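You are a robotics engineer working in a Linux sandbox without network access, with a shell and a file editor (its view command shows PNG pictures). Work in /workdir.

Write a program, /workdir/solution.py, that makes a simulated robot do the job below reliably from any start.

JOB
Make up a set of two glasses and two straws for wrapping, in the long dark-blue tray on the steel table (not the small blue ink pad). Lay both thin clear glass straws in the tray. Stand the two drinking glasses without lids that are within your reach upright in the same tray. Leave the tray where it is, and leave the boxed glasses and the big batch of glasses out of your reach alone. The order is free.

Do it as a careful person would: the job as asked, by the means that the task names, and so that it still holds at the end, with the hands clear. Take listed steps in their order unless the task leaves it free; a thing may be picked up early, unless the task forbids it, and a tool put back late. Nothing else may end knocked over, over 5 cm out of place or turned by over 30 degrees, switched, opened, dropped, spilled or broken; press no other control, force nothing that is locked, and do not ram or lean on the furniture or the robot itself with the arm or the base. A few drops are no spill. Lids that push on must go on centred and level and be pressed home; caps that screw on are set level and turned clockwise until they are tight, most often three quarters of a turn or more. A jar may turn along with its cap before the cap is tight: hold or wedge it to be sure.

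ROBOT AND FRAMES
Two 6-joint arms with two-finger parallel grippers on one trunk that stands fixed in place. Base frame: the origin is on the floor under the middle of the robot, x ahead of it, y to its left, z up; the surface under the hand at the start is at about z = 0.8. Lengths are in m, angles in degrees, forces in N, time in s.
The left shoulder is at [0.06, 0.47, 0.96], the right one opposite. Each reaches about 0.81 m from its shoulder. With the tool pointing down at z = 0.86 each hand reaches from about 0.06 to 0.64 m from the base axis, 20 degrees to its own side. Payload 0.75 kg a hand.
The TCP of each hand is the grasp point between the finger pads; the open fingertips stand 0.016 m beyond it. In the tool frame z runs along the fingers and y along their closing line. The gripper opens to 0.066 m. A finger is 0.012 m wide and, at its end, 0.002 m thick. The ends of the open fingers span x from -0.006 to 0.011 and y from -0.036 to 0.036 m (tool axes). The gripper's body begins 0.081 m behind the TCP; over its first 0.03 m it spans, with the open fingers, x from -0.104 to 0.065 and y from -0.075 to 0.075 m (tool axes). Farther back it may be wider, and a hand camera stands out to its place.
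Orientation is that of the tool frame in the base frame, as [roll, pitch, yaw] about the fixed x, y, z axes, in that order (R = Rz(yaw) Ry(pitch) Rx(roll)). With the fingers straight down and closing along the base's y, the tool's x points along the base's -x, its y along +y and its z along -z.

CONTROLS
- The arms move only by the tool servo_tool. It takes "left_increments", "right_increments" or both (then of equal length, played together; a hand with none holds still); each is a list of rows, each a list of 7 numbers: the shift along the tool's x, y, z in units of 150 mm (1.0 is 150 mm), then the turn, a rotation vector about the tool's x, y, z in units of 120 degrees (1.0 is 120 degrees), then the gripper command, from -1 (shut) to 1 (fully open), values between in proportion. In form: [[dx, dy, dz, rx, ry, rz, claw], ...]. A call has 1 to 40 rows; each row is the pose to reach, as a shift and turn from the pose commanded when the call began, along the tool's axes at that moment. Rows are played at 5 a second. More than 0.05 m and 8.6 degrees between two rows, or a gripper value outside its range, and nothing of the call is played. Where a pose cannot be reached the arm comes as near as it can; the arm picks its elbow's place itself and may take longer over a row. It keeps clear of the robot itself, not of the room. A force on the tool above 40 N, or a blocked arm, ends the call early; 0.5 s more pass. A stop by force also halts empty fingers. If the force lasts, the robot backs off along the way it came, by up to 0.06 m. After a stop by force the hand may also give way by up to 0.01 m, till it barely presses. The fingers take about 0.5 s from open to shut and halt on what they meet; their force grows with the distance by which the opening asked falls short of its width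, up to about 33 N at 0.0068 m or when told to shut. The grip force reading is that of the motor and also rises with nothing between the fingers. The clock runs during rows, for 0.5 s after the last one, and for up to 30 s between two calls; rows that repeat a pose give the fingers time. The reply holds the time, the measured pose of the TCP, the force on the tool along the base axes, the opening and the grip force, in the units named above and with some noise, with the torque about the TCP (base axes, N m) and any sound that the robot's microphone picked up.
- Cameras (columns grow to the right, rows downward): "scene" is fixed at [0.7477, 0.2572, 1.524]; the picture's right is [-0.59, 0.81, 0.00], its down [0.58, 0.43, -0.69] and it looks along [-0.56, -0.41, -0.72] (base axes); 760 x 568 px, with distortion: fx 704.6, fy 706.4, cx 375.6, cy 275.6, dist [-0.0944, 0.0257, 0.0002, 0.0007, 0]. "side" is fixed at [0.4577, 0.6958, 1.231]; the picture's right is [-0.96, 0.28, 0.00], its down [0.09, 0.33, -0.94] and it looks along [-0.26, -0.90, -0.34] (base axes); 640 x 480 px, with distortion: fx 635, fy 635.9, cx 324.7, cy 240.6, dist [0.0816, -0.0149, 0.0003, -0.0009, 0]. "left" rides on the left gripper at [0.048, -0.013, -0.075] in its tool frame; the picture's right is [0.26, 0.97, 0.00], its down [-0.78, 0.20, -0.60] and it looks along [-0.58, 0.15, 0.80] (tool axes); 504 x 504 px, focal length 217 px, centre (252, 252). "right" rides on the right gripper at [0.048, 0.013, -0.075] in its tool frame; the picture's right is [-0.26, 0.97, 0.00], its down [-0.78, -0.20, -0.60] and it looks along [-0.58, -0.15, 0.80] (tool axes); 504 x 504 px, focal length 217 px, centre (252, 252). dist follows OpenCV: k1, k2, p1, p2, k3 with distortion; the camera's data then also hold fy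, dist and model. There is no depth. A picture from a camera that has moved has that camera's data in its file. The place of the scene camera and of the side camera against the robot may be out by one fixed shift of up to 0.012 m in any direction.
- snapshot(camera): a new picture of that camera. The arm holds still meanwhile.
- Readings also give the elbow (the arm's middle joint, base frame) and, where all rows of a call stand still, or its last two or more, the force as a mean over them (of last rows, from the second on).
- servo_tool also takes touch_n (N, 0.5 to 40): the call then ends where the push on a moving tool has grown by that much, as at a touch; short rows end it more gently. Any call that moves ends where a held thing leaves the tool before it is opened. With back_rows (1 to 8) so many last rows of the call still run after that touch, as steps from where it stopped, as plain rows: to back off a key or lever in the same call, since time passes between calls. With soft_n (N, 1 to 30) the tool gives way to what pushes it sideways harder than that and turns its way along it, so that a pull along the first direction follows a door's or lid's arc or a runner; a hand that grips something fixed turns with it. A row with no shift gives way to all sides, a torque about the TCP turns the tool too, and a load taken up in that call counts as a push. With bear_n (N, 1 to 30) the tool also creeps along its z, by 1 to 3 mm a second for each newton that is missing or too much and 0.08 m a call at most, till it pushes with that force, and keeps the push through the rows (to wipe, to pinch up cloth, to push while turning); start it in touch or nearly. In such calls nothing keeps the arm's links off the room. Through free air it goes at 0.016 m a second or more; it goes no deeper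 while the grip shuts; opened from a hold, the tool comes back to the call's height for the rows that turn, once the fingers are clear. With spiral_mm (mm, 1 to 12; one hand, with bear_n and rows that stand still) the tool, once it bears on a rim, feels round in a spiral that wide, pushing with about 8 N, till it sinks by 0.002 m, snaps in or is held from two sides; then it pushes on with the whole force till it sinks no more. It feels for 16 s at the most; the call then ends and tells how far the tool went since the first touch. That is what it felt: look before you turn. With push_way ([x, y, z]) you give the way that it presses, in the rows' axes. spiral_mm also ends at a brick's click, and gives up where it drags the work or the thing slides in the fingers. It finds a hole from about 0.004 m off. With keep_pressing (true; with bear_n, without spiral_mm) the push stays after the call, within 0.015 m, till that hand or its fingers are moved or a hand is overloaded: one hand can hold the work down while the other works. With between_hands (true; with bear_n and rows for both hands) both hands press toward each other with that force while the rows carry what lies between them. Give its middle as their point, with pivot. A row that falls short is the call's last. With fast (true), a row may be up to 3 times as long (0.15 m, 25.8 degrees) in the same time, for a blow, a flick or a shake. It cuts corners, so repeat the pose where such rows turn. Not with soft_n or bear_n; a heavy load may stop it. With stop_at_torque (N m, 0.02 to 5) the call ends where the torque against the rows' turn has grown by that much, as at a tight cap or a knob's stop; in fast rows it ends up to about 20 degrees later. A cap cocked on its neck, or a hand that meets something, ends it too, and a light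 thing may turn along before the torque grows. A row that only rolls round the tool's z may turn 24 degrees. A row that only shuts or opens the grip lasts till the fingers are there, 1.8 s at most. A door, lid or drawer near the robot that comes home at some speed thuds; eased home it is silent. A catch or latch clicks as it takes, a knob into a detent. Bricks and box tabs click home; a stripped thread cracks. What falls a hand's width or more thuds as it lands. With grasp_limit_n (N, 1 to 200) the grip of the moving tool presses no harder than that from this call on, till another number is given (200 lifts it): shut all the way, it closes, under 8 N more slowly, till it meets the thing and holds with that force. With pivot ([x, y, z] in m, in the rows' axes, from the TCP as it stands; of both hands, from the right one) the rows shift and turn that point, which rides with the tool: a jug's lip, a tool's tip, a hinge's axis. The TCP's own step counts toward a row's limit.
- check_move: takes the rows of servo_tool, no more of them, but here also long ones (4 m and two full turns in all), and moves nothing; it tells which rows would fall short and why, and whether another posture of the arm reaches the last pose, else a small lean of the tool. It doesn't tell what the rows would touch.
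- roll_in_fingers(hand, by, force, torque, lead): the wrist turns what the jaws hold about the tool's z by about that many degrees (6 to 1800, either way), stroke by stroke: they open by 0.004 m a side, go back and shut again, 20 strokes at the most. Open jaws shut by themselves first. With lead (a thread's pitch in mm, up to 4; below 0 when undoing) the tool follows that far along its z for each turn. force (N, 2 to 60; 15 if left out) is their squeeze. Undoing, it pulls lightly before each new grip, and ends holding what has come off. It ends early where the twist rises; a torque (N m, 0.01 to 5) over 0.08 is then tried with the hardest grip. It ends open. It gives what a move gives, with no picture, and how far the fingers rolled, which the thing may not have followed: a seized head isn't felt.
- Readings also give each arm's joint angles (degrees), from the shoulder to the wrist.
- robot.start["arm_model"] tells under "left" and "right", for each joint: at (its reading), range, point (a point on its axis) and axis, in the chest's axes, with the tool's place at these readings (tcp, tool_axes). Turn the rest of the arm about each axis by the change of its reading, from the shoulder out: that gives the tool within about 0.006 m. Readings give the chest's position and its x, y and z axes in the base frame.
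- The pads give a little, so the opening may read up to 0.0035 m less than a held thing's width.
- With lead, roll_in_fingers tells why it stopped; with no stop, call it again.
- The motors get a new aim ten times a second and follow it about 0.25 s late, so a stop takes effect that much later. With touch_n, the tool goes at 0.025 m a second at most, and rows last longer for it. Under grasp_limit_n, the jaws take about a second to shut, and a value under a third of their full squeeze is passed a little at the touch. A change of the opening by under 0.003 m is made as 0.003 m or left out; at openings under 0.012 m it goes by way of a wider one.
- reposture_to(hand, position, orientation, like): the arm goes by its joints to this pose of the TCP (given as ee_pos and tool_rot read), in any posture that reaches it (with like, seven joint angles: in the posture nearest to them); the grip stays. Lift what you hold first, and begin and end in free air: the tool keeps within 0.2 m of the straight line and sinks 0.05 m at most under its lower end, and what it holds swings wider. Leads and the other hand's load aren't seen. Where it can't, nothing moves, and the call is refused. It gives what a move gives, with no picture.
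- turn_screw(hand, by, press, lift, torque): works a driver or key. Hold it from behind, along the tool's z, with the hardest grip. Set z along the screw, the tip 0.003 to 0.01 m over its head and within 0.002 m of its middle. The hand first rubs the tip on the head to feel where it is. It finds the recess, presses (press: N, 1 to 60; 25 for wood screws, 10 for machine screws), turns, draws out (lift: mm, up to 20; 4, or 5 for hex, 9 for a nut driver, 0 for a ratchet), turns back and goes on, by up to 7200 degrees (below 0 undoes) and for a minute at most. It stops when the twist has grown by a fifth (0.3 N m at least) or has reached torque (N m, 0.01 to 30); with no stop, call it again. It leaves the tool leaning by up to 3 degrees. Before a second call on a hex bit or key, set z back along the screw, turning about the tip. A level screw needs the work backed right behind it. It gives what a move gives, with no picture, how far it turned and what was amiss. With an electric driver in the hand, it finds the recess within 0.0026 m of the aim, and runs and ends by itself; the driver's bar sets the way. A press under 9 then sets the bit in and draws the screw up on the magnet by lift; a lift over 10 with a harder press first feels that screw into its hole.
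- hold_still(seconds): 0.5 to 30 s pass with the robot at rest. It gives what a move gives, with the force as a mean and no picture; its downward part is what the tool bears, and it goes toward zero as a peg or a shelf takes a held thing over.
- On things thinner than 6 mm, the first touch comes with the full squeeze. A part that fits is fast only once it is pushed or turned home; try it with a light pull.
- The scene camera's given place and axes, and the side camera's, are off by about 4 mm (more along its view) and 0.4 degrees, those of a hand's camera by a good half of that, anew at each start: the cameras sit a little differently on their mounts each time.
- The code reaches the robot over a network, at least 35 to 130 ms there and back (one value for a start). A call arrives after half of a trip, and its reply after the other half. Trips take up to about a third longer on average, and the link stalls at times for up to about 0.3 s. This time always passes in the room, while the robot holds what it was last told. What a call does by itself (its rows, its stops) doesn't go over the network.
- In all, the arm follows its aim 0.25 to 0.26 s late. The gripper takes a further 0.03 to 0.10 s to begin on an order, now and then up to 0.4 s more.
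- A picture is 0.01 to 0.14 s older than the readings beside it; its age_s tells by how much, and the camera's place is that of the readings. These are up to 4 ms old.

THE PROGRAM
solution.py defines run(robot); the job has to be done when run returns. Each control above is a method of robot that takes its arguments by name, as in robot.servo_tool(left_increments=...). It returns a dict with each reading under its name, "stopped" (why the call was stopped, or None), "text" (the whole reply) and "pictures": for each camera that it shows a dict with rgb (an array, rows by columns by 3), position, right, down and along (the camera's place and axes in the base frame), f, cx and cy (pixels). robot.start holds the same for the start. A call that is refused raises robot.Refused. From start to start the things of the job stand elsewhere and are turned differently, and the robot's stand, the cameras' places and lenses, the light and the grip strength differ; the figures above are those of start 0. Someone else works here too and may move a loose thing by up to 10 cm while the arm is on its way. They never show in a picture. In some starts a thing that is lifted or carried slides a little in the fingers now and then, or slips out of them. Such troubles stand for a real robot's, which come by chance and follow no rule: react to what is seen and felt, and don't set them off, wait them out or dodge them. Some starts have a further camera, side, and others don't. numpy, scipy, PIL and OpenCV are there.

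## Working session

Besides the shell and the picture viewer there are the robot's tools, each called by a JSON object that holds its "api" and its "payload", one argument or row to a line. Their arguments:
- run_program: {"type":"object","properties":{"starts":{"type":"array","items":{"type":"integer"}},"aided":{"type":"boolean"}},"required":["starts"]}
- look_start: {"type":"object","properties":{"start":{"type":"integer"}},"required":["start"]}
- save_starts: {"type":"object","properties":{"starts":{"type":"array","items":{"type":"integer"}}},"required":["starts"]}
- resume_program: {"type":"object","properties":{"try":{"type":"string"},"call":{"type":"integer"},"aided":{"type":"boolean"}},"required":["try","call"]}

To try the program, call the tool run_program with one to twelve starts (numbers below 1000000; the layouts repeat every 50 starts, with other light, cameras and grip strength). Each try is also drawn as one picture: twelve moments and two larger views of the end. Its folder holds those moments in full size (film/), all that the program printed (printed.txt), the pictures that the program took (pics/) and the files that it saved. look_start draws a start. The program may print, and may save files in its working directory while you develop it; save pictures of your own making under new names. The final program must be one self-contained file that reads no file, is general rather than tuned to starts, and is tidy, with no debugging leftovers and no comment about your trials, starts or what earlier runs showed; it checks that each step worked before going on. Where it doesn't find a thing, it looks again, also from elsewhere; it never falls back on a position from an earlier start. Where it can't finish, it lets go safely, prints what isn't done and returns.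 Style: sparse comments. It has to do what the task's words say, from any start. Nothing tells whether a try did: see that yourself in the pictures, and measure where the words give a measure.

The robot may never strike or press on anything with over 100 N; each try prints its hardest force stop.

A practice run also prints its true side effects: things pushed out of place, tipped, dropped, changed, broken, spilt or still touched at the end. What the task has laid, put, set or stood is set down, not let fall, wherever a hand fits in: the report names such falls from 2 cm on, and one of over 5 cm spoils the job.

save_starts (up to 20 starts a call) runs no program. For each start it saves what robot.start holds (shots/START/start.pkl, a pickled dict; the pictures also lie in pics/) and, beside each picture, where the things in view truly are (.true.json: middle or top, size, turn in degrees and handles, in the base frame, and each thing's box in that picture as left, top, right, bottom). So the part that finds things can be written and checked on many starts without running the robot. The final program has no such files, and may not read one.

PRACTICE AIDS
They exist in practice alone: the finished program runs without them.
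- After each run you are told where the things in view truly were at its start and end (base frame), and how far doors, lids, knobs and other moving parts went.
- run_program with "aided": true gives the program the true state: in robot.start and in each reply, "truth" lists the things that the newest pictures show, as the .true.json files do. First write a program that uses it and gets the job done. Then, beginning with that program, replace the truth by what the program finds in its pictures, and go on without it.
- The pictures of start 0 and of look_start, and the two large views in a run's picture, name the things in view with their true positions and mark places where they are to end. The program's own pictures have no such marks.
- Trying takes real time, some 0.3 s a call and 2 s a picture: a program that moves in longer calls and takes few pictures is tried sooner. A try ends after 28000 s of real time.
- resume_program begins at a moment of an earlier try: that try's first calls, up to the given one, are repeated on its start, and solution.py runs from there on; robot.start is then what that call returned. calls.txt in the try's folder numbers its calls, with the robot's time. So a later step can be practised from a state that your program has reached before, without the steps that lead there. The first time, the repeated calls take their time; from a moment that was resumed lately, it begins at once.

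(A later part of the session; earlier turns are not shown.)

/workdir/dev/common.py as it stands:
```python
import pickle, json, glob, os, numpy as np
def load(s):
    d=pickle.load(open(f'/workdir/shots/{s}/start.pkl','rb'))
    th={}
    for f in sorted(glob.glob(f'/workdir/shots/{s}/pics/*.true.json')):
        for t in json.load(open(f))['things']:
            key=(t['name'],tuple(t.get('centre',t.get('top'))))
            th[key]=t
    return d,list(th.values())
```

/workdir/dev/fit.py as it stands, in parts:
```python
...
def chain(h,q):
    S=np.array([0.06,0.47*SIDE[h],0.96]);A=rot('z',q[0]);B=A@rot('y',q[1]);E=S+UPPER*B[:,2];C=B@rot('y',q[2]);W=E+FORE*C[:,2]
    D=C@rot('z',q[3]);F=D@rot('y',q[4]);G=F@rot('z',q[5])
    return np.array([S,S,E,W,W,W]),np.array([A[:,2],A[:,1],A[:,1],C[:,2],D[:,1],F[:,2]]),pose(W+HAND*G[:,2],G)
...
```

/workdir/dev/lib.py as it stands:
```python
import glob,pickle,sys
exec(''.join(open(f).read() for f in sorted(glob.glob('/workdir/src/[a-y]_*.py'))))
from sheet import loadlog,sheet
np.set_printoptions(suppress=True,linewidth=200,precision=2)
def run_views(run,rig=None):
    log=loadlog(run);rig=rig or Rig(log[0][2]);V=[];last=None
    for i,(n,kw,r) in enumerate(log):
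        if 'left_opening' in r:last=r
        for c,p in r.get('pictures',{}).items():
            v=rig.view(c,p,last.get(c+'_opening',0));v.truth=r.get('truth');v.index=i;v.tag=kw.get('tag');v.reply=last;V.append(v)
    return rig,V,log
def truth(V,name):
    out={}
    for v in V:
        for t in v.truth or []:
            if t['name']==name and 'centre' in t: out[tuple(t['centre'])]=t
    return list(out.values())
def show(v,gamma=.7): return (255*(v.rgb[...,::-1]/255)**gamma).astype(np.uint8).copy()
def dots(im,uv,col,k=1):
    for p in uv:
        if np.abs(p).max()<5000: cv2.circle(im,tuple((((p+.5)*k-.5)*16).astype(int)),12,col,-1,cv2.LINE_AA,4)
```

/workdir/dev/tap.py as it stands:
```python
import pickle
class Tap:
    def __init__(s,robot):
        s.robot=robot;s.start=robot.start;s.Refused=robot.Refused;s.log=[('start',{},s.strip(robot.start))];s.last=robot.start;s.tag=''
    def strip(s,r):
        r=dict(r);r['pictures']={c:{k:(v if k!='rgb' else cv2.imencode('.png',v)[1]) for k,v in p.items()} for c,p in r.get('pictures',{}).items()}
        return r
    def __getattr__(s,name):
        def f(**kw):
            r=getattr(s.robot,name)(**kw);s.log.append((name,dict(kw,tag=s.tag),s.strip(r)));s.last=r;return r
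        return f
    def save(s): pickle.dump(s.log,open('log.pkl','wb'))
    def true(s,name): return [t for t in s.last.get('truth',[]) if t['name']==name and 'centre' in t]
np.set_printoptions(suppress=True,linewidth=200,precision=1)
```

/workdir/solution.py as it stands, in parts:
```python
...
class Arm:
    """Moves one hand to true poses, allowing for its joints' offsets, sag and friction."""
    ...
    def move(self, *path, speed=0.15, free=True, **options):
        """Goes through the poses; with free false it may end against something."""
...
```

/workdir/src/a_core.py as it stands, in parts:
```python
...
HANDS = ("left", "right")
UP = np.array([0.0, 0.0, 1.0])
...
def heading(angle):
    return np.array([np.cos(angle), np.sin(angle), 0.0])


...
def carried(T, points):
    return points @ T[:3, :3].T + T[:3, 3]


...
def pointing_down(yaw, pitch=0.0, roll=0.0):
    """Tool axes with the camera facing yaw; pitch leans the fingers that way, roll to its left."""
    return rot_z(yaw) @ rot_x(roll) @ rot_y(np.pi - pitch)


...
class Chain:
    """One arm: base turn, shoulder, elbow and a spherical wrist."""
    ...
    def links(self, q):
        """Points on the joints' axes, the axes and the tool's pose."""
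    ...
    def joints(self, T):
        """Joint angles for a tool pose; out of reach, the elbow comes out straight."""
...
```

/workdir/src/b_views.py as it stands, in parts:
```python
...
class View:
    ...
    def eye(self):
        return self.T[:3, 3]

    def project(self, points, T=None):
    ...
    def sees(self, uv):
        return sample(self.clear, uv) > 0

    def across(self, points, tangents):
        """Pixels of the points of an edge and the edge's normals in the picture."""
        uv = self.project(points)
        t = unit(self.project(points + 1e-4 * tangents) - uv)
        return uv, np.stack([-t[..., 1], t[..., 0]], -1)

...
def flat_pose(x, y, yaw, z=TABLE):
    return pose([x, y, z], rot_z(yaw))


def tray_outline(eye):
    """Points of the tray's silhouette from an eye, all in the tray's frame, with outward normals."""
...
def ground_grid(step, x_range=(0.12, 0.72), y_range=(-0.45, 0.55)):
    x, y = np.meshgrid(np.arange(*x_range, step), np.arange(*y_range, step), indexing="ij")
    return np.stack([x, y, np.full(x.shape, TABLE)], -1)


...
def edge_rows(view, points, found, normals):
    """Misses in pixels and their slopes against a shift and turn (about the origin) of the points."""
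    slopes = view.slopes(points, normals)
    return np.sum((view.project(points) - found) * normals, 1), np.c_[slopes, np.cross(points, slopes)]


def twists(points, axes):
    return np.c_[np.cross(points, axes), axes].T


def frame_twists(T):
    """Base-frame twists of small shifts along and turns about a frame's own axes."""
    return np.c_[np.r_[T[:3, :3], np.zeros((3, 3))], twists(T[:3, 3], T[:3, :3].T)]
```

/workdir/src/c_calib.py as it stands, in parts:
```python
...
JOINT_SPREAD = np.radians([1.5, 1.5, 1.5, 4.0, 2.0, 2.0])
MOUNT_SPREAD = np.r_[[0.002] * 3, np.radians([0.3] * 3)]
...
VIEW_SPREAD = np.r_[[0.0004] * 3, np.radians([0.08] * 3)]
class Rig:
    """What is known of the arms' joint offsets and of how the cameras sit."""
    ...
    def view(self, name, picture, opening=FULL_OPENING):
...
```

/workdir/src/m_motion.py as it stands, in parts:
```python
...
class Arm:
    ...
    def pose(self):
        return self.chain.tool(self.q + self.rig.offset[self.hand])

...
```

View /workdir/start0/pics/000_scene.png

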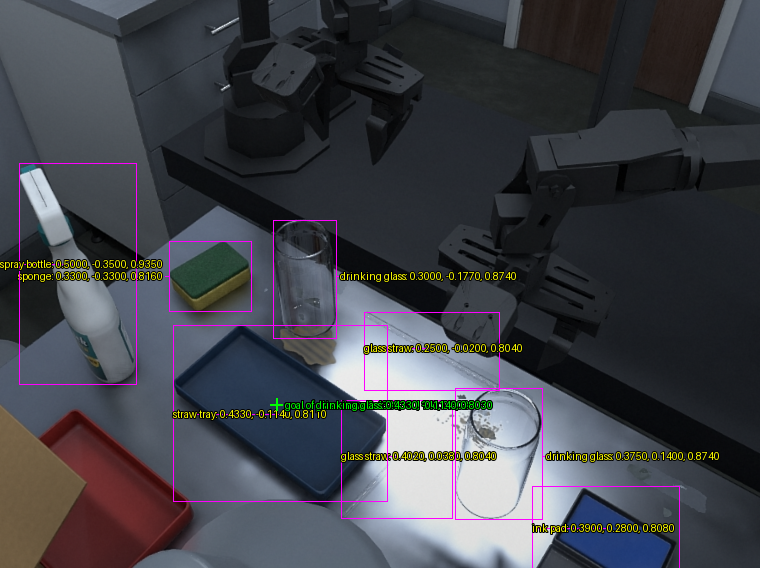

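```bash
cd /workdir/dev; cat exp3.py exp4.py exp2.py t_cal.py getcal.py; python3 - <<'E'
from common import *
d,th=load(0)
for t in th: print(t)
E
```

```text
def okq(arm,T,bend=30):
    q=np.degrees(arm.chain.joints(T));return bend<q[2]<140 and 18<q[4]<118 and abs(q[5])<160 and abs(q[3])<100
def body(R):
    rig=Rig(R.start);arms={h:Arm(R,rig,h) for h in HANDS};rng=np.random.default_rng(1);D=np.radians
    tt=R.true('straw tray')[0];tc=np.array(tt['centre'])
    def snap(c): return rig.view(c,R.snapshot(camera=c)['pictures'][c],arms[c].opening if c in arms else 0)
    def go(a,T,tag='',settle=False,**kw):
        R.tag=tag;n=len(R.log);a.move(T,**kw);e=(a.pose-T)[:3,3]*1000
        if settle:a.settle(T)
        if tag:print(len(R.log)-1,tag,'err',e,(a.pose-T)[:3,3]*1000,len(R.log)-n,'F',a.reply[a.hand+'_ft_force'],'op',a.opening,a.reply['stopped'],np.degrees(a.q).round())
    park={h:pose([.24,.33*a.side,1.12],pointing_down(D(-35*a.side))) for h,a in arms.items()}
    for h,a in arms.items():
        T=a.pose;T[2,3]=max(T[2,3],1.03);a.move(T,park[h])
    V=[snap('scene'),snap('side')]
    for h,a in arms.items():
        n=0;s=a.side
        while n<7:
            p=np.array([rng.uniform(.2,.48),tc[1]+s*rng.uniform(-.05,.25),rng.uniform(.995,1.05)])
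            T=pose(p,pointing_down(-s*D(rng.uniform(-50,150)),D(rng.uniform(-25,30)),D(rng.uniform(-25,25))))
            if T[2,2]>-.8 or gap(a.pose,T)[1]>2.2 or not all(okq(a,blend(a.pose,T,f)) for f in np.linspace(.2,1,9)): continue
            c=carried(np.linalg.inv(T@rig.mount[h]),tc)
            if c[2]<.1 or not -.8<c[1]/c[2]<-.3 or abs(c[0]/c[2])>.6: continue
            go(a,T);V.append(snap(h));n+=1
        a.move(pose([.26,.2*s,1.08],pointing_down(D(-50*s))),park[h])
    tray,ag=rig.calibrate(V,find_tray(V));print(ag,{h:np.degrees(rig.offset[h]) for h in HANDS})
    ty=np.arctan2(tray[1,0],tray[0,0]);Tt=flat_pose(*tc[:2],ty+wrap(D(tt['yaw'])-ty,np.pi));G=tray@np.linalg.inv(Tt);print('gauge',(tray-Tt)[:3,3]*1000)
    def rep(tag):
        tt=R.true('straw tray');Ti=np.linalg.inv(Tt)
        print('  ',tag,[(t['name'][-5:],(carried(Ti,np.array(t['centre']))*1000).round().tolist(),t['yaw'],t['tilt']) for n in('glass straw','drinking glass','straw tray') for t in R.true(n) if n!='straw tray' or np.abs(np.array(t['centre'])-tc).max()>0])
    TIP=np.array([.005,0,.016])
    def at(p,Rm,tip=TIP):return pose(p-Rm@tip,Rm)
    a=arms['left'];snap('scene')
    straws=sorted(R.true('glass straw'),key=lambda t:-t['centre'][0])
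    for t,wall,roll,pitch in zip(straws,(1,-1),(20,0),(15,15)):
        c=carried(G,np.array(t['centre']));yaw=-np.pi/2+wrap(D(t['yaw'])+np.pi/2,np.pi);Rm=pointing_down(yaw,D(pitch));c[2]=TABLE
        a.aperture=.032;go(a,at(c+[0,0,.2],Rm));snap('left');go(a,at(c+[0,0,.08],Rm),'s pre');snap('left');go(a,at(c+[0,0,.02],Rm),'s low',True);snap('left')
        for z in(.008,.004,0,-.004):
            go(a,at(c+[0,0,z],Rm),f's z{z}',speed=.03,free=False) if z==.008 else a.play([shifted(a.commanded,[0,0,-.004])]*2)
            print('     tip z',round((carried(a.pose,TIP)[2]-TABLE)*1000,1),a.reply['left_ft_force'])
        a.grip(0,6,grasp_limit_n=15);print('grip',a.opening,a.reply['left_gripper_force']);rep('gripped')
        held=carried(np.linalg.inv(a.pose),c+[0,0,.004]);held[1]=0;print(held*1000)
        go(a,shifted(a.pose,[0,0,.04]),'lift',speed=.05);snap('left');rep('lifted')
        yaw2=-np.pi/2+wrap(ty+np.pi/2,np.pi);out=heading(yaw2+np.pi/2)*wall
        p=tray[:3,3]+out*(.044 if roll else .038)+[0,0,.007];Rm=pointing_down(yaw2,D(pitch),D(roll*wall))
        go(a,at(p+[0,0,.035],Rm,held),'over',True,speed=.08);snap('left');rep('over')
        go(a,at(p+[0,0,.012],Rm,held),'in',True,speed=.04);snap('left')
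        go(a,at(p-[0,0,.003],Rm,held),'down',speed=.03,free=False);rep('down')
        a.grip(.014);print(a.opening);rep('opened');snap('left');snap('scene')
        go(a,shifted(a.pose,[0,0,.04]),'up',speed=.04);rep('up');snap('left');a.aperture=.066;go(a,shifted(a.pose,[-.03,.03,.15]));snap('left');rep('away')
    for h,pitch in(('left',10),('right',35)):
        a=arms[h];s=a.side;t=max(R.true('drinking glass'),key=lambda t:s*t['centre'][1]);c=carried(G,np.array(t['centre']));c[2]=TABLE+GLASS_HEIGHT
        p=tray[:3,3]+heading(ty)*np.sign(np.sin(ty))*s*.06+[0,0,.003+GLASS_HEIGHT]
        def hand(c,dz,yaw):
            Rm=pointing_down(yaw,D(pitch));return at(c+heading(yaw-s*np.pi/2)*-.0315+[0,0,dz-.012],Rm,np.array([.005,0,.001]))
        yaw=-s*D(60)
        a.aperture=.036;go(a,hand(c,.1,yaw));snap(h);go(a,hand(c,.045,yaw),'g pre',True);snap(h);go(a,hand(c,0,yaw),'g in',True,speed=.05);snap(h);rep('in')
        a.grip(0,6,grasp_limit_n=200);print('grip',a.opening,a.reply[h+'_gripper_force'],a.reply['text'][-80:]);rep('gripped');snap(h)
        go(a,hand(c,.04,yaw),'lift',True,speed=.04);rep('lifted');snap(h);snap('scene');snap('side')
        go(a,hand(p,.035,yaw),'over',True,speed=.08);rep('over');snap(h)
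        go(a,hand(p,.012,yaw),'in',True,speed=.04);rep('in');snap(h)
        go(a,hand(p,-.004,yaw),'down',speed=.03,free=False);rep('down')
        a.grip(.03);rep('opened');go(a,hand(p,.06,yaw),'up',speed=.05);rep('up');snap(h);a.aperture=.066
        a.move(pose([.3,.2*s,1.08],pointing_down(D(-50*s))),park[h]);snap('scene')
def run(robot):
    R=Tap(robot)
    try: body(R)
    finally: R.save()
def body(R,x):
    for h in HANDS:
        a=x.arms[h];s=a.side
        def glass():
            t=max(R.true('drinking glass'),key=lambda t:s*t['centre'][1]);return carried(x.G,np.array(t['centre'])),t['tilt']
        first=True
        for depth,pitch in((27,10),(27,0),(40,0),(40,10),(40,25),(27,25),(50,10),(18,10),(40,35))[::1 if h=='left' else -2]:
            c,tilt=glass()
            if tilt>5:break
            w=c-a.chain.shoulder;yaw=np.arctan2(w[1],w[0])-s*D(30);c[2]=TABLE+GLASS_HEIGHT
            def hand(dz):
                Rm=pointing_down(yaw,D(pitch));m=(depth/1000)/2
                return at(c+heading(yaw-s*np.pi/2)*-.0315+[0,0,dz-m*np.cos(D(pitch))],Rm,np.array([.005,0,.016-m]))
            a.aperture=.03;R.tag=f'{depth} {pitch}'
            if first:x.go(a,hand(.12));first=False
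            x.go(a,hand(depth/1000+.012),True)
            c2,_=glass()
            if np.linalg.norm((c2-c)[:2])>.003:
                print('moved');c[:2]=c2[:2];x.go(a,hand(depth/1000+.012),True)
            x.go(a,hand(0),True,speed=.05)
            def st():
                g,t=glass();return f'{(g-c+[0,0,.074])*1000} t{t} op{a.opening*1000:.1f} dz{(a.pose-hand(0))[2,3]*1000:.0f}'
            o=st();a.grip(0,6);o+=' | '+st()
            ok=x.go(a,hand(.025),speed=.04);o+=' | '+st();x.snap(h)
            if ok:
                a.move(shifted(hand(.025),[0,.04,0]),hand(.025),speed=.08);o+=' | '+st()
            x.go(a,hand(-.003),speed=.03,free=False);a.grip(.03);o+=' | '+st();x.go(a,hand(depth/1000+.025),speed=.06)
            print(h,depth,pitch,o)
        a.move(shifted(a.pose,[0,0,.06]),x.park[h])
def run(robot):
    L=Dev(robot);np.set_printoptions(suppress=True,linewidth=200)
    rng=np.random.default_rng(int(abs(robot.start['left_ee_pos'][0])*1e4))
    try:
        tray=np.array(L.things('straw tray')[0]['centre'])
        park={h:pose([.24,.33*SIDE[h],1.12],orient(-35*SIDE[h])) for h in SIDE}
        for h in SIDE:
            T=L.cmd[h].copy();T[2,3]=max(T[2,3],1.03);L.go(h,T,quiet=True);L.go(h,park[h],quiet=True)
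        L.snap('scene');L.snap('side')
        for h,s in SIDE.items():
            n=0
            while n<18:
                p=np.array([rng.uniform(.2,.48),tray[1]+s*rng.uniform(-.05,.25),rng.uniform(.985,1.1)])
                T=pose(p,orient(-s*rng.uniform(-50,150),rng.uniform(-25,30),rng.uniform(-25,25)))
                if T[2,2]>-.8 or not all(good(h,between(L.cmd[h],T,f),30) for f in np.linspace(.2,1,9)): continue
                if np.degrees(Rot.from_matrix(L.cmd[h][:3,:3].T@T[:3,:3]).magnitude())>130: continue
                c=T[:3,:3].T@(tray-p)-[.048,-.013*s,-.075]
                al=np.array([-.58,.15*s,.8]);dn=np.array([-.78,.2*s,-.6]);rt=np.array([.26*s,.97,0])
                if c@al<.1 or not -.8<c@dn/(c@al)<-.1 or abs(c@rt/(c@al))>.6: continue
                L.go(h,T,hold=2,quiet=True);L.snap(h);n+=1
            L.go(h,pose([.26,.2*s,1.08],orient(-50*s)),quiet=True);L.go(h,park[h],quiet=True)
    finally:
        L.save()
from lib import *
import time
for run in sys.argv[1:]:
    rig,V,log=run_views(run);V=V[4:];t=truth(V,'straw tray')[0]
    for sub in (V,V[:2]+V[2::4],V[:2]+V[3::4]):
        rig.offset={h:np.zeros(6) for h in HANDS};rig.slip={n:np.zeros(6) for n in rig.slip}
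        for v in V:rig.place(v)
        t0=time.time();tr=find_tray(sub);t1=time.time();tray,ag=rig.calibrate(sub,tr)
        print(run,'tray err',(tr[:2,3]-t['centre'][:2])*1000,(tray[:2,3]-t['centre'][:2])*1000,round(np.degrees(wrap(np.arctan2(tray[1,0],tray[0,0])-np.radians(t['yaw']),np.pi)),1),round(t1-t0,1),round(time.time()-t1,1),ag)
        for h in HANDS:print('   ',np.degrees(rig.offset[h]),rig.slip[h][:3]*1000,np.degrees(rig.slip[h][3:]))
        if sub is V:
            ims=[]
            for v in V[:2]+V[2::4]:
                im=show(v);im[v.clear==0]//=2;l,f,n=tray_edges(v,tray,3);dots(im,f,(0,255,255));ims.append(im)
            sheet(ims,'sheet.jpg',size=440)
from lib import *
def getcal(run,sl):
    rig,V,log=run_views(run);t=truth(V[:4],'straw tray')[0];V=V[sl]
    tray,ag=rig.calibrate(V,find_tray(V));ty=np.arctan2(tray[1,0],tray[0,0])
    Tt=flat_pose(*t['centre'][:2],ty+wrap(np.radians(t['yaw'])-ty,np.pi))
    return dict(offset={h:rig.offset[h].round(5).tolist() for h in HANDS},slip={h:v.round(5).tolist() for h,v in rig.slip.items()},tray=tray.round(5).tolist(),G=(tray@np.linalg.inv(Tt)).round(5).tolist())
C={tuple(loadlog(r)[0][2]['left_ee_pos']):getcal(r,s) for r,s in(('005_start4',slice(4,20)),('004_start1',slice(4,None)),('004_start2',slice(4,None)),('004_start3',slice(4,None)))}
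open('cal.py','w').write('CAL='+repr(C)+'\n')
{'name': 'glass straw', 'centre': [0.25, -0.02, 0.804], 'size': [0.2, 0.008, 0.008], 'yaw': -90.0, 'tilt': 0, 'foot_top_z': [0.8, 0.808], 'box': [301, 310, 349, 388]}
{'name': 'straw tray', 'top': [0.433, -0.114, 0.803], 'size': [0.228, 0.108], 'yaw': -91.0}
{'name': 'glass straw', 'centre': [0.402, 0.038, 0.804], 'size': [0.2, 0.008, 0.008], 'yaw': -4.0, 'tilt': 0, 'foot_top_z': [0.8, 0.808], 'box': [123, 374, 297, 402]}
{'name': 'drinking glass', 'centre': [0.375, 0.14, 0.874], 'size': [0.072, 0.07, 0.148], 'yaw': -5.0, 'tilt': 0, 'foot_top_z': [0.8, 0.948], 'box': [208, 296, 285, 457]}
{'name': 'drinking glass', 'centre': [0.3, -0.177, 0.874], 'size': [0.072, 0.07, 0.148], 'yaw': -82.0, 'tilt': 0, 'foot_top_z': [0.8, 0.948], 'box': [235, 205, 286, 307]}
{'name': 'ink pad', 'centre': [0.39, 0.28, 0.808], 'size': [0.11, 0.144, 0.016], 'yaw': -90.0, 'tilt': 0, 'foot_top_z': [0.8, 0.816], 'box': [252, 469, 332, 484]}
{'name': 'kitchen scale tare button', 'centre': [0.514, 0.255, 0.819], 'handles': [[0.514, 0.255, 0.821]], 'moves': 'slides', 'axis': [0.0, 0.0, -1.0], 'now': -0.0, 'shut_open': [0.0, 0.002]}
{'name': 'straw tray', 'centre': [0.433, -0.114, 0.811], 'size': [0.24, 0.12, 0.022], 'yaw': -91.0, 'tilt': 0, 'foot_top_z': [0.8, 0.822], 'box': [128, 282, 217, 385]}
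{'name': 'sponge', 'centre': [0.33, -0.33, 0.816], 'corners': [[0.379, -0.308, 0.803], [0.291, -0.293, 0.803], [0.281, -0.352, 0.817], [0.369, -0.367, 0.829]], 'top_z': 0.832, 'box': [199, 245, 238, 277]}
{'name': 'spray bottle trigger', 'centre': [0.487, -0.384, 1.025], 'handles': [[0.485, -0.391, 1.02]], 'moves': 'turns', 'axis': [0.94, -0.34, 0.0], 'pivot': [0.489, -0.381, 1.048], 'now': -0.0, 'shut_open': [0.0, 20.0], 'box': [116, 129, 126, 154]}
{'name': 'rubber stamp', 'centre': [0.4, 0.41, 0.837], 'size': [0.056, 0.029, 0.074], 'yaw': -85.0, 'tilt': 0, 'foot_top_z': [0.8, 0.873]}
{'name': 'spray bottle', 'centre': [0.5, -0.35, 0.935], 'size': [0.111, 0.058, 0.27], 'yaw': 70.0, 'tilt': 0, 'foot_top_z': [0.8, 1.07], 'box': [91, 109, 146, 287]}
{'name': 'kitchen scale', 'centre': [0.6, 0.31, 0.809], 'size': [0.17, 0.22, 0.018], 'yaw': -90.0, 'tilt': 0, 'foot_top_z': [0.8, 0.818]}
```

View /workdir/dev/lay0.png

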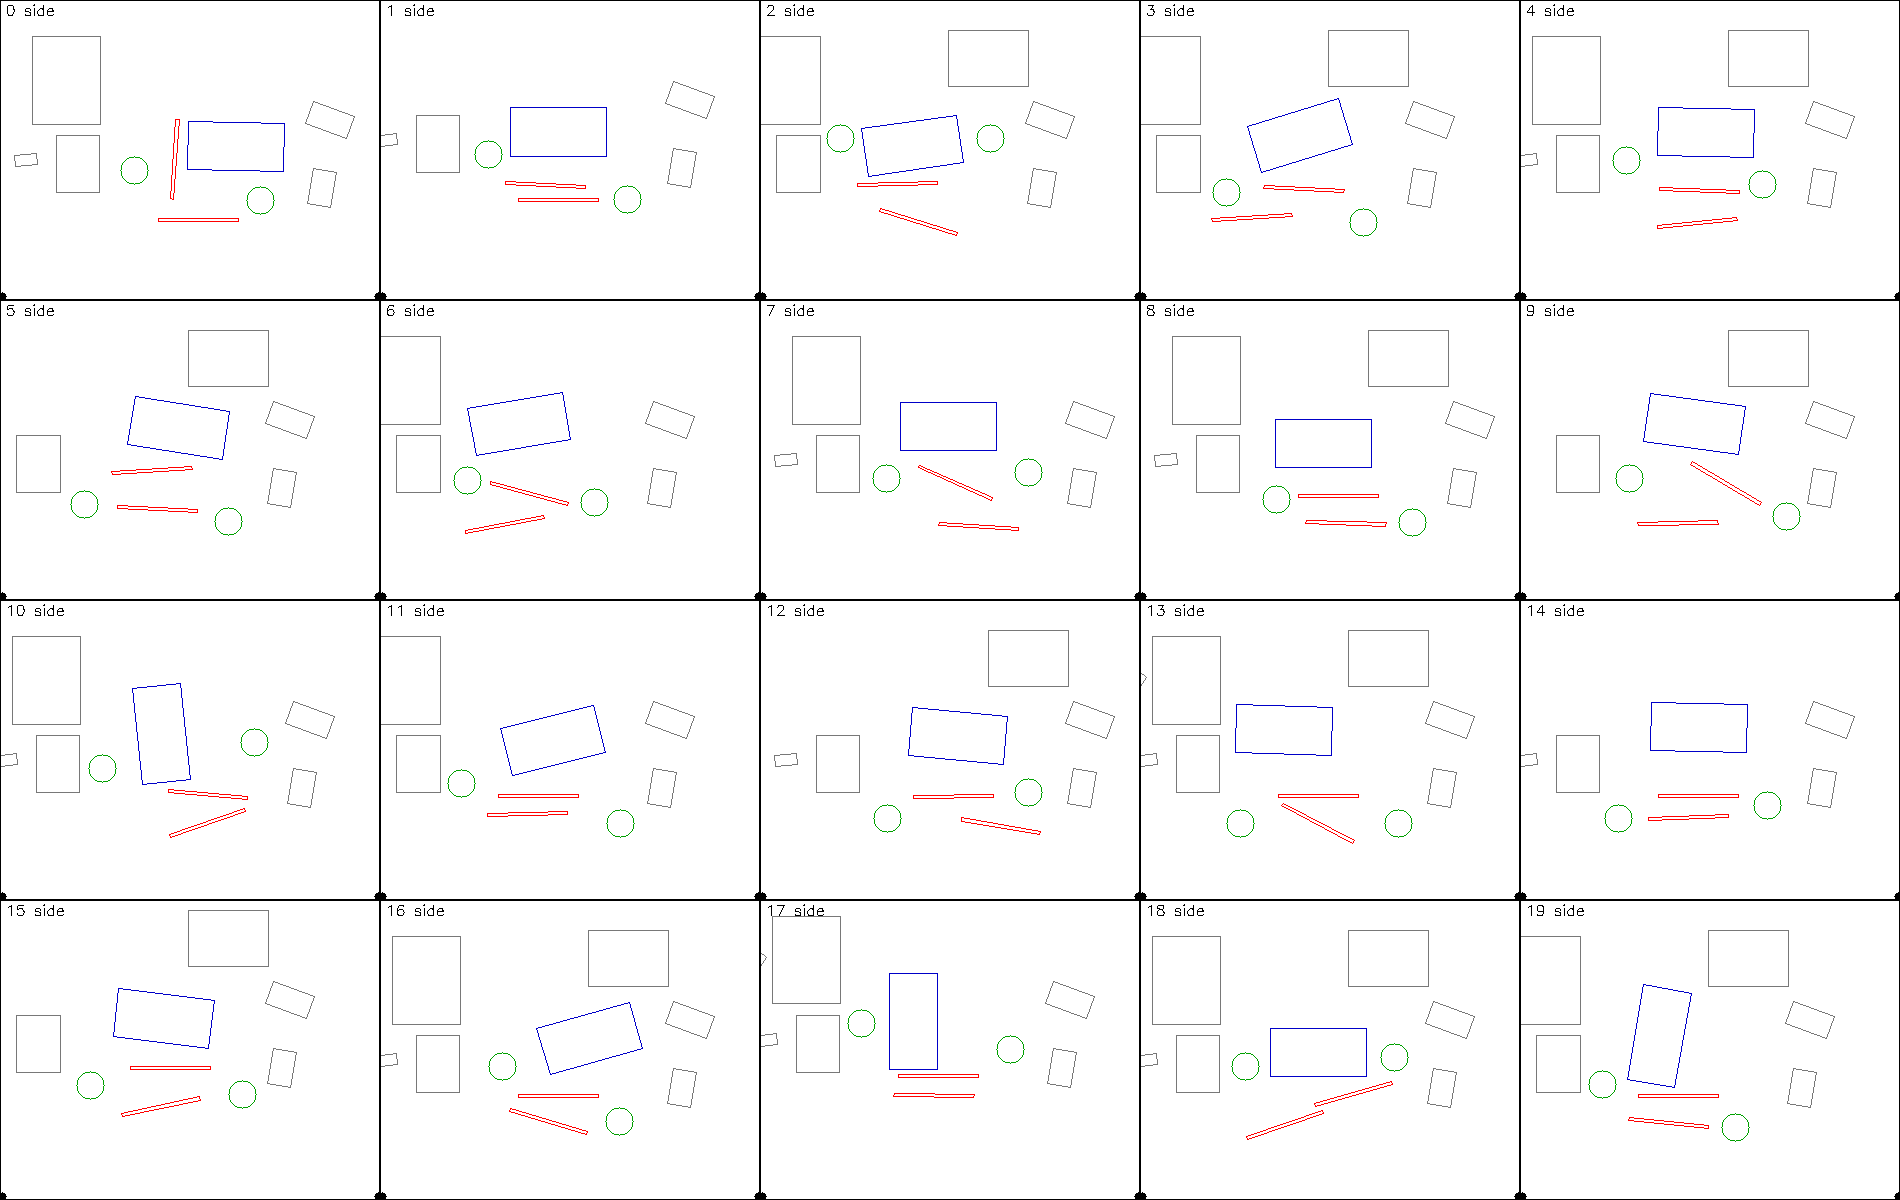

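```bash
cd /workdir/dev; python3 sheet.py 004_start2 0 12 4 480
```

```text
38
```

View /workdir/dev/sheet.jpg

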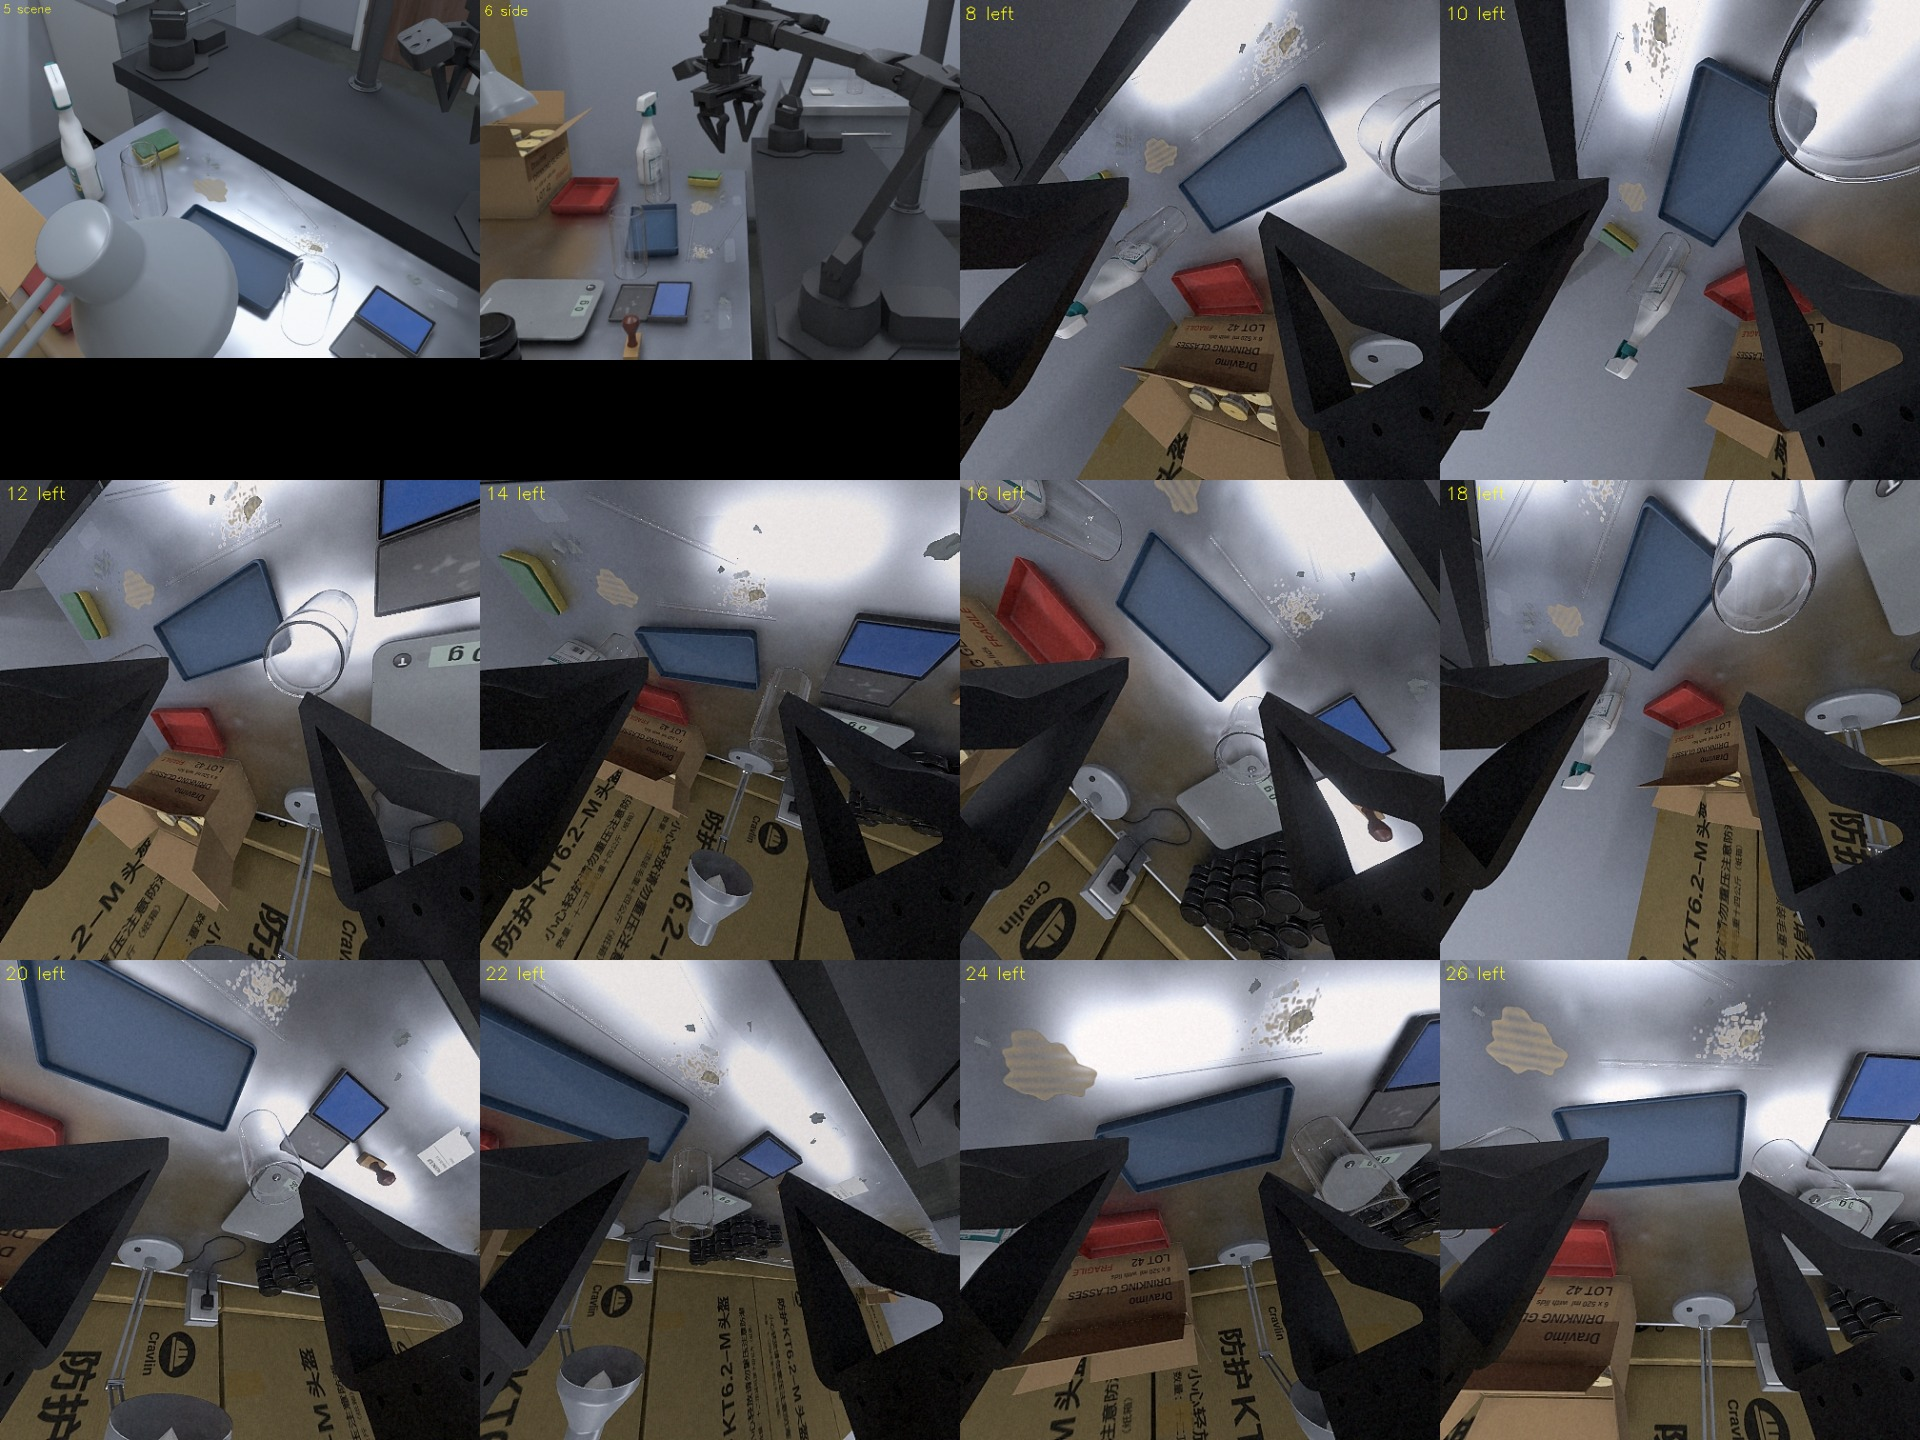

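```bash
cd /workdir/dev; cat > reach.py <<'E'
from lib import *
from common import load
D=np.radians
for s in range(40):
    d,th=load(s);ch={h:Chain(d,h) for h in HANDS}
    if s==0:print(ch['left'].upper,ch['left'].fore,ch['left'].hand,d['arm_model']['left']['range'])
    t=[t for t in th if t['name']=='straw tray' and 'centre' in t][0];c=np.array(t['centre']);ax=heading(D(t['yaw']));ax*=np.sign(ax[1]-.5*ax[0])
    def need(h,p,bend=30):
        C=ch[h];L=np.sqrt(C.upper**2+C.fore**2+2*C.upper*C.fore*np.cos(D(bend)));r=np.linalg.norm((p-C.shoulder)[:2])
        for pitch in range(0,45):
            dz=.951+.01-.006+C.hand*np.cos(D(pitch))-C.shoulder[2]
            if np.sqrt(L*L-dz*dz)+np.hypot(.0315,C.hand*np.sin(D(pitch)))>=r:return pitch
        return 99
    gl=sorted([np.array(t['centre']) for t in th if t['name']=='drinking glass'],key=lambda p:-p[1])
    print(s,c[:2],t['yaw'],'L',[need('left',c+k*ax) for k in(.07,-.012,-.07)],'R',[need('right',c+k*ax) for k in(-.07,.012,.07)],'| glasses',[(need('left',g),need('right',g)) for g in gl])
E
python3 reach.py
```

```text
0.30583616529115715 0.30002289912605 0.19971374514539553 [[-175.0, 175.0], [-104.0, 70.0], [0.0, 0.0], [2.0, 178.0], [-175.0, 175.0], [-105.0, 126.0], [-175.0, 175.0]]
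0 [ 0.43 -0.11] -91.0 L [22, 42, 99] R [0, 0, 0] | glasses [(0, 37), (38, 0)]
1 [0.47 0.03] -90.0 L [0, 14, 27] R [8, 28, 42] | glasses [(0, 99), (29, 0)]
2 [0.44 0.09] -82.0 L [0, 0, 6] R [19, 37, 99] | glasses [(0, 99), (39, 0)]
3 [0.46 0.07] 107.0 L [0, 0, 19] R [22, 36, 99] | glasses [(0, 99), (0, 0)]
4 [0.47 0.01] 89.0 L [0, 18, 32] R [0, 23, 36] | glasses [(0, 99), (30, 0)]
5 [0.48 0.03] -99.0 L [0, 16, 27] R [8, 29, 99] | glasses [(0, 99), (9, 0)]
6 [0.49 0.13] -80.0 L [0, 0, 12] R [37, 99, 99] | glasses [(0, 99), (0, 0)]
7 [0.48 0.01] 90.0 L [0, 23, 36] R [5, 25, 38] | glasses [(0, 39), (99, 0)]
8 [0.44 0.02] -90.0 L [0, 11, 25] R [0, 19, 33] | glasses [(0, 26), (41, 0)]
9 [0.49 0.04] 82.0 L [0, 16, 27] R [13, 34, 99] | glasses [(0, 99), (38, 0)]
10 [0.47 0.07] 6.0 L [0, 0, 16] R [99, 31, 20] | glasses [(0, 99), (99, 0)]
11 [0.45 0.04] -76.0 L [0, 6, 23] R [11, 26, 38] | glasses [(0, 99), (18, 0)]
12 [ 0.46 -0.02] 85.0 L [3, 23, 36] R [0, 15, 29] | glasses [(0, 28), (99, 0)]
13 [0.47 0.12] -92.0 L [0, 0, 8] R [29, 99, 99] | glasses [(0, 99), (31, 0)]
14 [0.48 0.03] 89.0 L [0, 17, 30] R [10, 29, 43] | glasses [(0, 99), (27, 0)]
15 [0.5  0.07] -97.0 L [0, 13, 24] R [23, 43, 99] | glasses [(0, 99), (27, 0)]
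16 [ 0.45 -0.05] 106.0 L [5, 30, 99] R [0, 0, 16] | glasses [(0, 99), (18, 0)]
17 [0.5  0.09] -180.0 L [0, 5, 21] R [99, 42, 32] | glasses [(0, 99), (99, 0)]
18 [0.42 0.03] -90.0 L [0, 0, 18] R [0, 19, 33] | glasses [(0, 99), (99, 0)]
19 [0.46 0.13] -10.0 L [0, 0, 5] R [99, 99, 39] | glasses [(0, 99), (0, 0)]
20 [ 0.51 -0.03] -108.0 L [24, 35, 99] R [0, 23, 39] | glasses [(0, 99), (28, 0)]
21 [ 0.45 -0.03] -87.0 L [0, 25, 40] R [0, 10, 23] | glasses [(0, 35), (99, 0)]
22 [0.42 0.03] -90.0 L [0, 0, 18] R [0, 19, 33] | glasses [(0, 99), (43, 0)]
23 [ 0.47 -0.05] 79.0 L [16, 31, 43] R [0, 10, 25] | glasses [(0, 99), (25, 0)]
24 [0.52 0.12] 177.0 L [0, 5, 22] R [99, 99, 43] | glasses [(0, 99), (34, 0)]
25 [0.51 0.12] -81.0 L [0, 0, 18] R [40, 99, 99] | glasses [(0, 99), (39, 0)]
26 [0.47 0.03] -90.0 L [0, 14, 27] R [8, 28, 42] | glasses [(0, 99), (99, 0)]
27 [0.45 0.09] 90.0 L [0, 0, 7] R [18, 38, 99] | glasses [(0, 99), (39, 0)]
28 [ 0.41 -0.04] -90.0 L [0, 18, 33] R [0, 0, 14] | glasses [(0, 99), (99, 0)]
29 [0.4  0.03] 97.0 L [0, 0, 18] R [0, 14, 27] | glasses [(0, 99), (99, 0)]
30 [0.43 0.08] -91.0 L [0, 0, 4] R [12, 33, 99] | glasses [(0, 99), (99, 0)]
31 [0.53 0.07] 97.0 L [0, 20, 33] R [32, 99, 99] | glasses [(0, 99), (22, 0)]
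32 [0.42 0.03] -90.0 L [0, 0, 18] R [0, 19, 33] | glasses [(0, 99), (36, 0)]
33 [0.48 0.11] 73.0 L [0, 0, 0] R [26, 99, 99] | glasses [(0, 99), (28, 0)]
34 [0.42 0.03] -90.0 L [0, 0, 18] R [0, 19, 33] | glasses [(0, 44), (38, 0)]
35 [0.51 0.03] 110.0 L [0, 24, 39] R [24, 34, 43] | glasses [(0, 99), (35, 0)]
36 [0.46 0.13] 138.0 L [0, 0, 7] R [99, 99, 99] | glasses [(0, 40), (40, 0)]
37 [0.42 0.08] -90.0 L [0, 0, 3] R [11, 31, 99] | glasses [(0, 99), (32, 0)]
38 [ 0.48 -0.01] 81.0 L [10, 26, 37] R [0, 20, 34] | glasses [(0, 99), (31, 0)]
39 [0.52 0.07] -106.0 L [0, 14, 23] R [25, 99, 99] | glasses [(0, 99), (21, 0)]
```

```bash
cd /workdir/dev; cat > design.py <<'E'
from lib import *
from common import load
D=np.radians;rng=np.random.default_rng(int(sys.argv[1]))
d,_=load(0);rig=Rig(d);C=rig.chain['left'];M=rig.mount['left']
v=rig.view('left',d['pictures']['left'])
trays=[]
for s in (0,1,6,10,16,20,25,29,31,36):
    t=[t for t in load(s)[1] if t['name']=='straw tray' and 'centre' in t][0]
    for m in(1,-1):
        if m==1 or s in(0,6,1,25,10):trays.append(flat_pose(t['centre'][0],m*t['centre'][1],m*D(t['yaw'])))
def cand():
    while 1:
        c=np.array([rng.integers(20,45)/100,rng.integers(-6,27)/100,rng.integers(102,111)/100,rng.integers(-17,8)*10,rng.integers(-6,8)*5,rng.integers(-6,7)*5])
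        if c[0]>.38 and c[1]>.08 or c[0]>.33 and c[1]>.18:continue
        T=pose(c[:3],pointing_down(*D(c[3:])));q=np.degrees(C.joints(T))
        if T[2,2]<-.8 and 40<q[2]<130 and 30<q[4]<112 and abs(q[5])<140 and abs(q[3])<60:return c,T
G=ground_grid(.03,(.22,.5),(-.12,.3)).reshape(-1,3);Rm=ground_grid(.03,(.22,.54),(.05,.32)).reshape(-1,3)+[0,0,.148]
def info(T):
    v.T=T@M;q=C.joints(T);P,A,_=C.links(q);Hs=[]
    for tr in trays:
        l,o=tray_outline(carried(np.linalg.inv(tr),v.eye));p=carried(tr,l);uv,n=v.across(p,np.cross(o@tr[:3,:3].T,UP));ok=v.sees(uv)
        H=np.zeros((15,15))
        if ok.sum()>40:
            _,rows=edge_rows(v,p[ok],uv[ok],n[ok]);J=rows@np.hstack([frame_twists(tr)[:,[0,1,5]],-twists(P,A),-frame_twists(v.T)])
            Jo=J[:,9:]*VIEW_SPREAD;W=np.linalg.inv(np.eye(len(J))*1.5**2+Jo@Jo.T);H=J.T@W@J
        Hs.append(H)
    cov=[v.sees(v.project(g))*np.clip(.3/np.linalg.norm(g-v.eye,axis=1),0,1)**2 for g in(G,Rm)]
    return np.array(Hs),cov
work=[pose(p,pointing_down(D(y),D(pt))) for p,y,pt in(([.47,.03,.94],-50,10),([.35,.2,.94],-60,0),([.28,-.05,.82],-90,15),([.3,.05,.82],-90,0),([.47,.03,.82],-90,20))]
def workJ(tr):
    out=[]
    for T in work:
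        P,A,_=C.links(C.joints(T));tw=np.hstack([-frame_twists(tr)[:,[0,1,5]],twists(P,A),np.zeros((6,6))])
        out.append(np.r_[tw[:3]+np.cross(tw[3:].T,T[:3,3]).T,tw[3:]*.15])
    return np.concatenate(out)
WJ=np.array([workJ(t) for t in trays])
H0=np.diag(np.r_[.05,.05,.3,JOINT_SPREAD,MOUNT_SPREAD]**-2.)
Cs=[cand() for _ in range(700)];I=[info(T) for c,T in Cs]
def cost(ix,pr=False):
    H=H0+sum(I[i][0] for i in ix);e=np.sqrt(np.einsum('tij,tjk,tik->t',WJ,np.linalg.inv(H),WJ)/len(work))*1000
    c=[np.mean(np.exp(-sum(I[i][1][k] for i in ix)/1.5)) for k in(0,1)]
    if pr:print(e,c)
    return e.mean()+10*c[0]+5*c[1]
N=8;ix=list(range(N))
for it in range(3):
    for k in range(N): ix[k]=min((i for i in range(len(Cs)) if i not in ix[:k]+ix[k+1:]),key=lambda i:cost(ix[:k]+[i]+ix[k+1:]))
    print(cost(ix,True))
for i in sorted(ix,key=lambda i:-Cs[i][0][3]):print(Cs[i][0].tolist(),np.degrees(C.joints(Cs[i][1])).round())
E
time python3 design.py 1
```

```text
[1.6  1.58 1.51 1.51 1.68 1.71 1.59 1.59 1.43 1.57 1.73 1.78 1.47 1.65 1.59] [np.float64(0.07104697312140726), np.float64(0.05587335125461621)]
2.589557873681928
[1.58 1.61 1.53 1.5  1.73 1.72 1.6  1.55 1.44 1.61 1.75 1.79 1.46 1.66 1.61] [np.float64(0.06323948489974734), np.float64(0.05893714708050152)]
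2.5368668000977808
[1.56 1.56 1.52 1.49 1.67 1.72 1.56 1.53 1.44 1.62 1.7  1.81 1.45 1.66 1.57] [np.float64(0.06177547186522635), np.float64(0.062121678412884955)]
2.5184197800478523
[0.23, 0.08, 1.05, 70.0, -20.0, -25.0] [ -68.    5.   94.    5.   50. -136.]
[0.36, 0.09, 1.02, 60.0, -25.0, -15.0] [-43.  23.  76. -24.  63. -92.]
[0.33, 0.15, 1.02, -20.0, 0.0, -30.0] [-37.  16.  85. -30.  72.  -9.]
[0.34, 0.0, 1.02, -30.0, 25.0, 20.0] [-70.  44.  44.  31.  85. -36.]
[0.21, 0.21, 1.02, -90.0, -20.0, 30.0] [-80.   8.  97.  31.  92.   0.]
[0.29, 0.18, 1.02, -90.0, -25.0, 15.0] [-64.  23.  76.  24.  98.  23.]
[0.23, 0.26, 1.03, -100.0, 15.0, 30.0] [-59. -26. 123.  15.  52.  39.]
[0.36, 0.13, 1.05, -150.0, -10.0, -5.0] [-53.  33.  51.  11.  99.  99.]
real	0m12.024s
user	0m18.321s
sys	0m0.120s
```

```bash
cd /workdir/dev; cat > exp5.py <<'E'
SURVEY = ((0.23, 0.26, 1.04, -100, 15, 30), (0.36, 0.13, 1.05, -150, -10, -5), (0.29, 0.18, 1.03, -90, -25, 15),
          (0.21, 0.21, 1.03, -90, -20, 30), (0.34, 0.0, 1.03, -30, 25, 20), (0.36, 0.09, 1.03, 60, -25, -15),
          (0.23, 0.08, 1.05, 70, -20, -25), (0.33, 0.15, 1.03, -20, 0, -30))
def run(robot):
    R=Tap(robot);D=np.radians
    try:
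        rig=Rig(R.start);arms={h:Arm(R,rig,h) for h in HANDS}
        park={h:pose([.24,.42*a.side,1.1],pointing_down(D(-35*a.side))) for h,a in arms.items()}
        for h,a in arms.items():
            T=a.pose;T[2,3]=max(T[2,3],1.03);a.move(T,park[h],speed=.2)
        for c in R.start['pictures']:
            if c not in HANDS:R.snapshot(camera=c)
        for h,a in arms.items():
            s=a.side
            for x,y,z,yaw,pitch,roll in SURVEY:
                T=pose([x,s*y,z],pointing_down(*D([s*yaw,pitch,s*roll])))
                if not a.move(T,speed=.2):print('stop',a.reply['stopped'])
                R.snapshot(camera=h)
            a.move(park[h],speed=.2)
        print(a.reply['clock'])
    finally:R.save()
E
cat ../src/[a-y]_*.py tap.py exp5.py > ../solution.py
```

```text
(no output)
```

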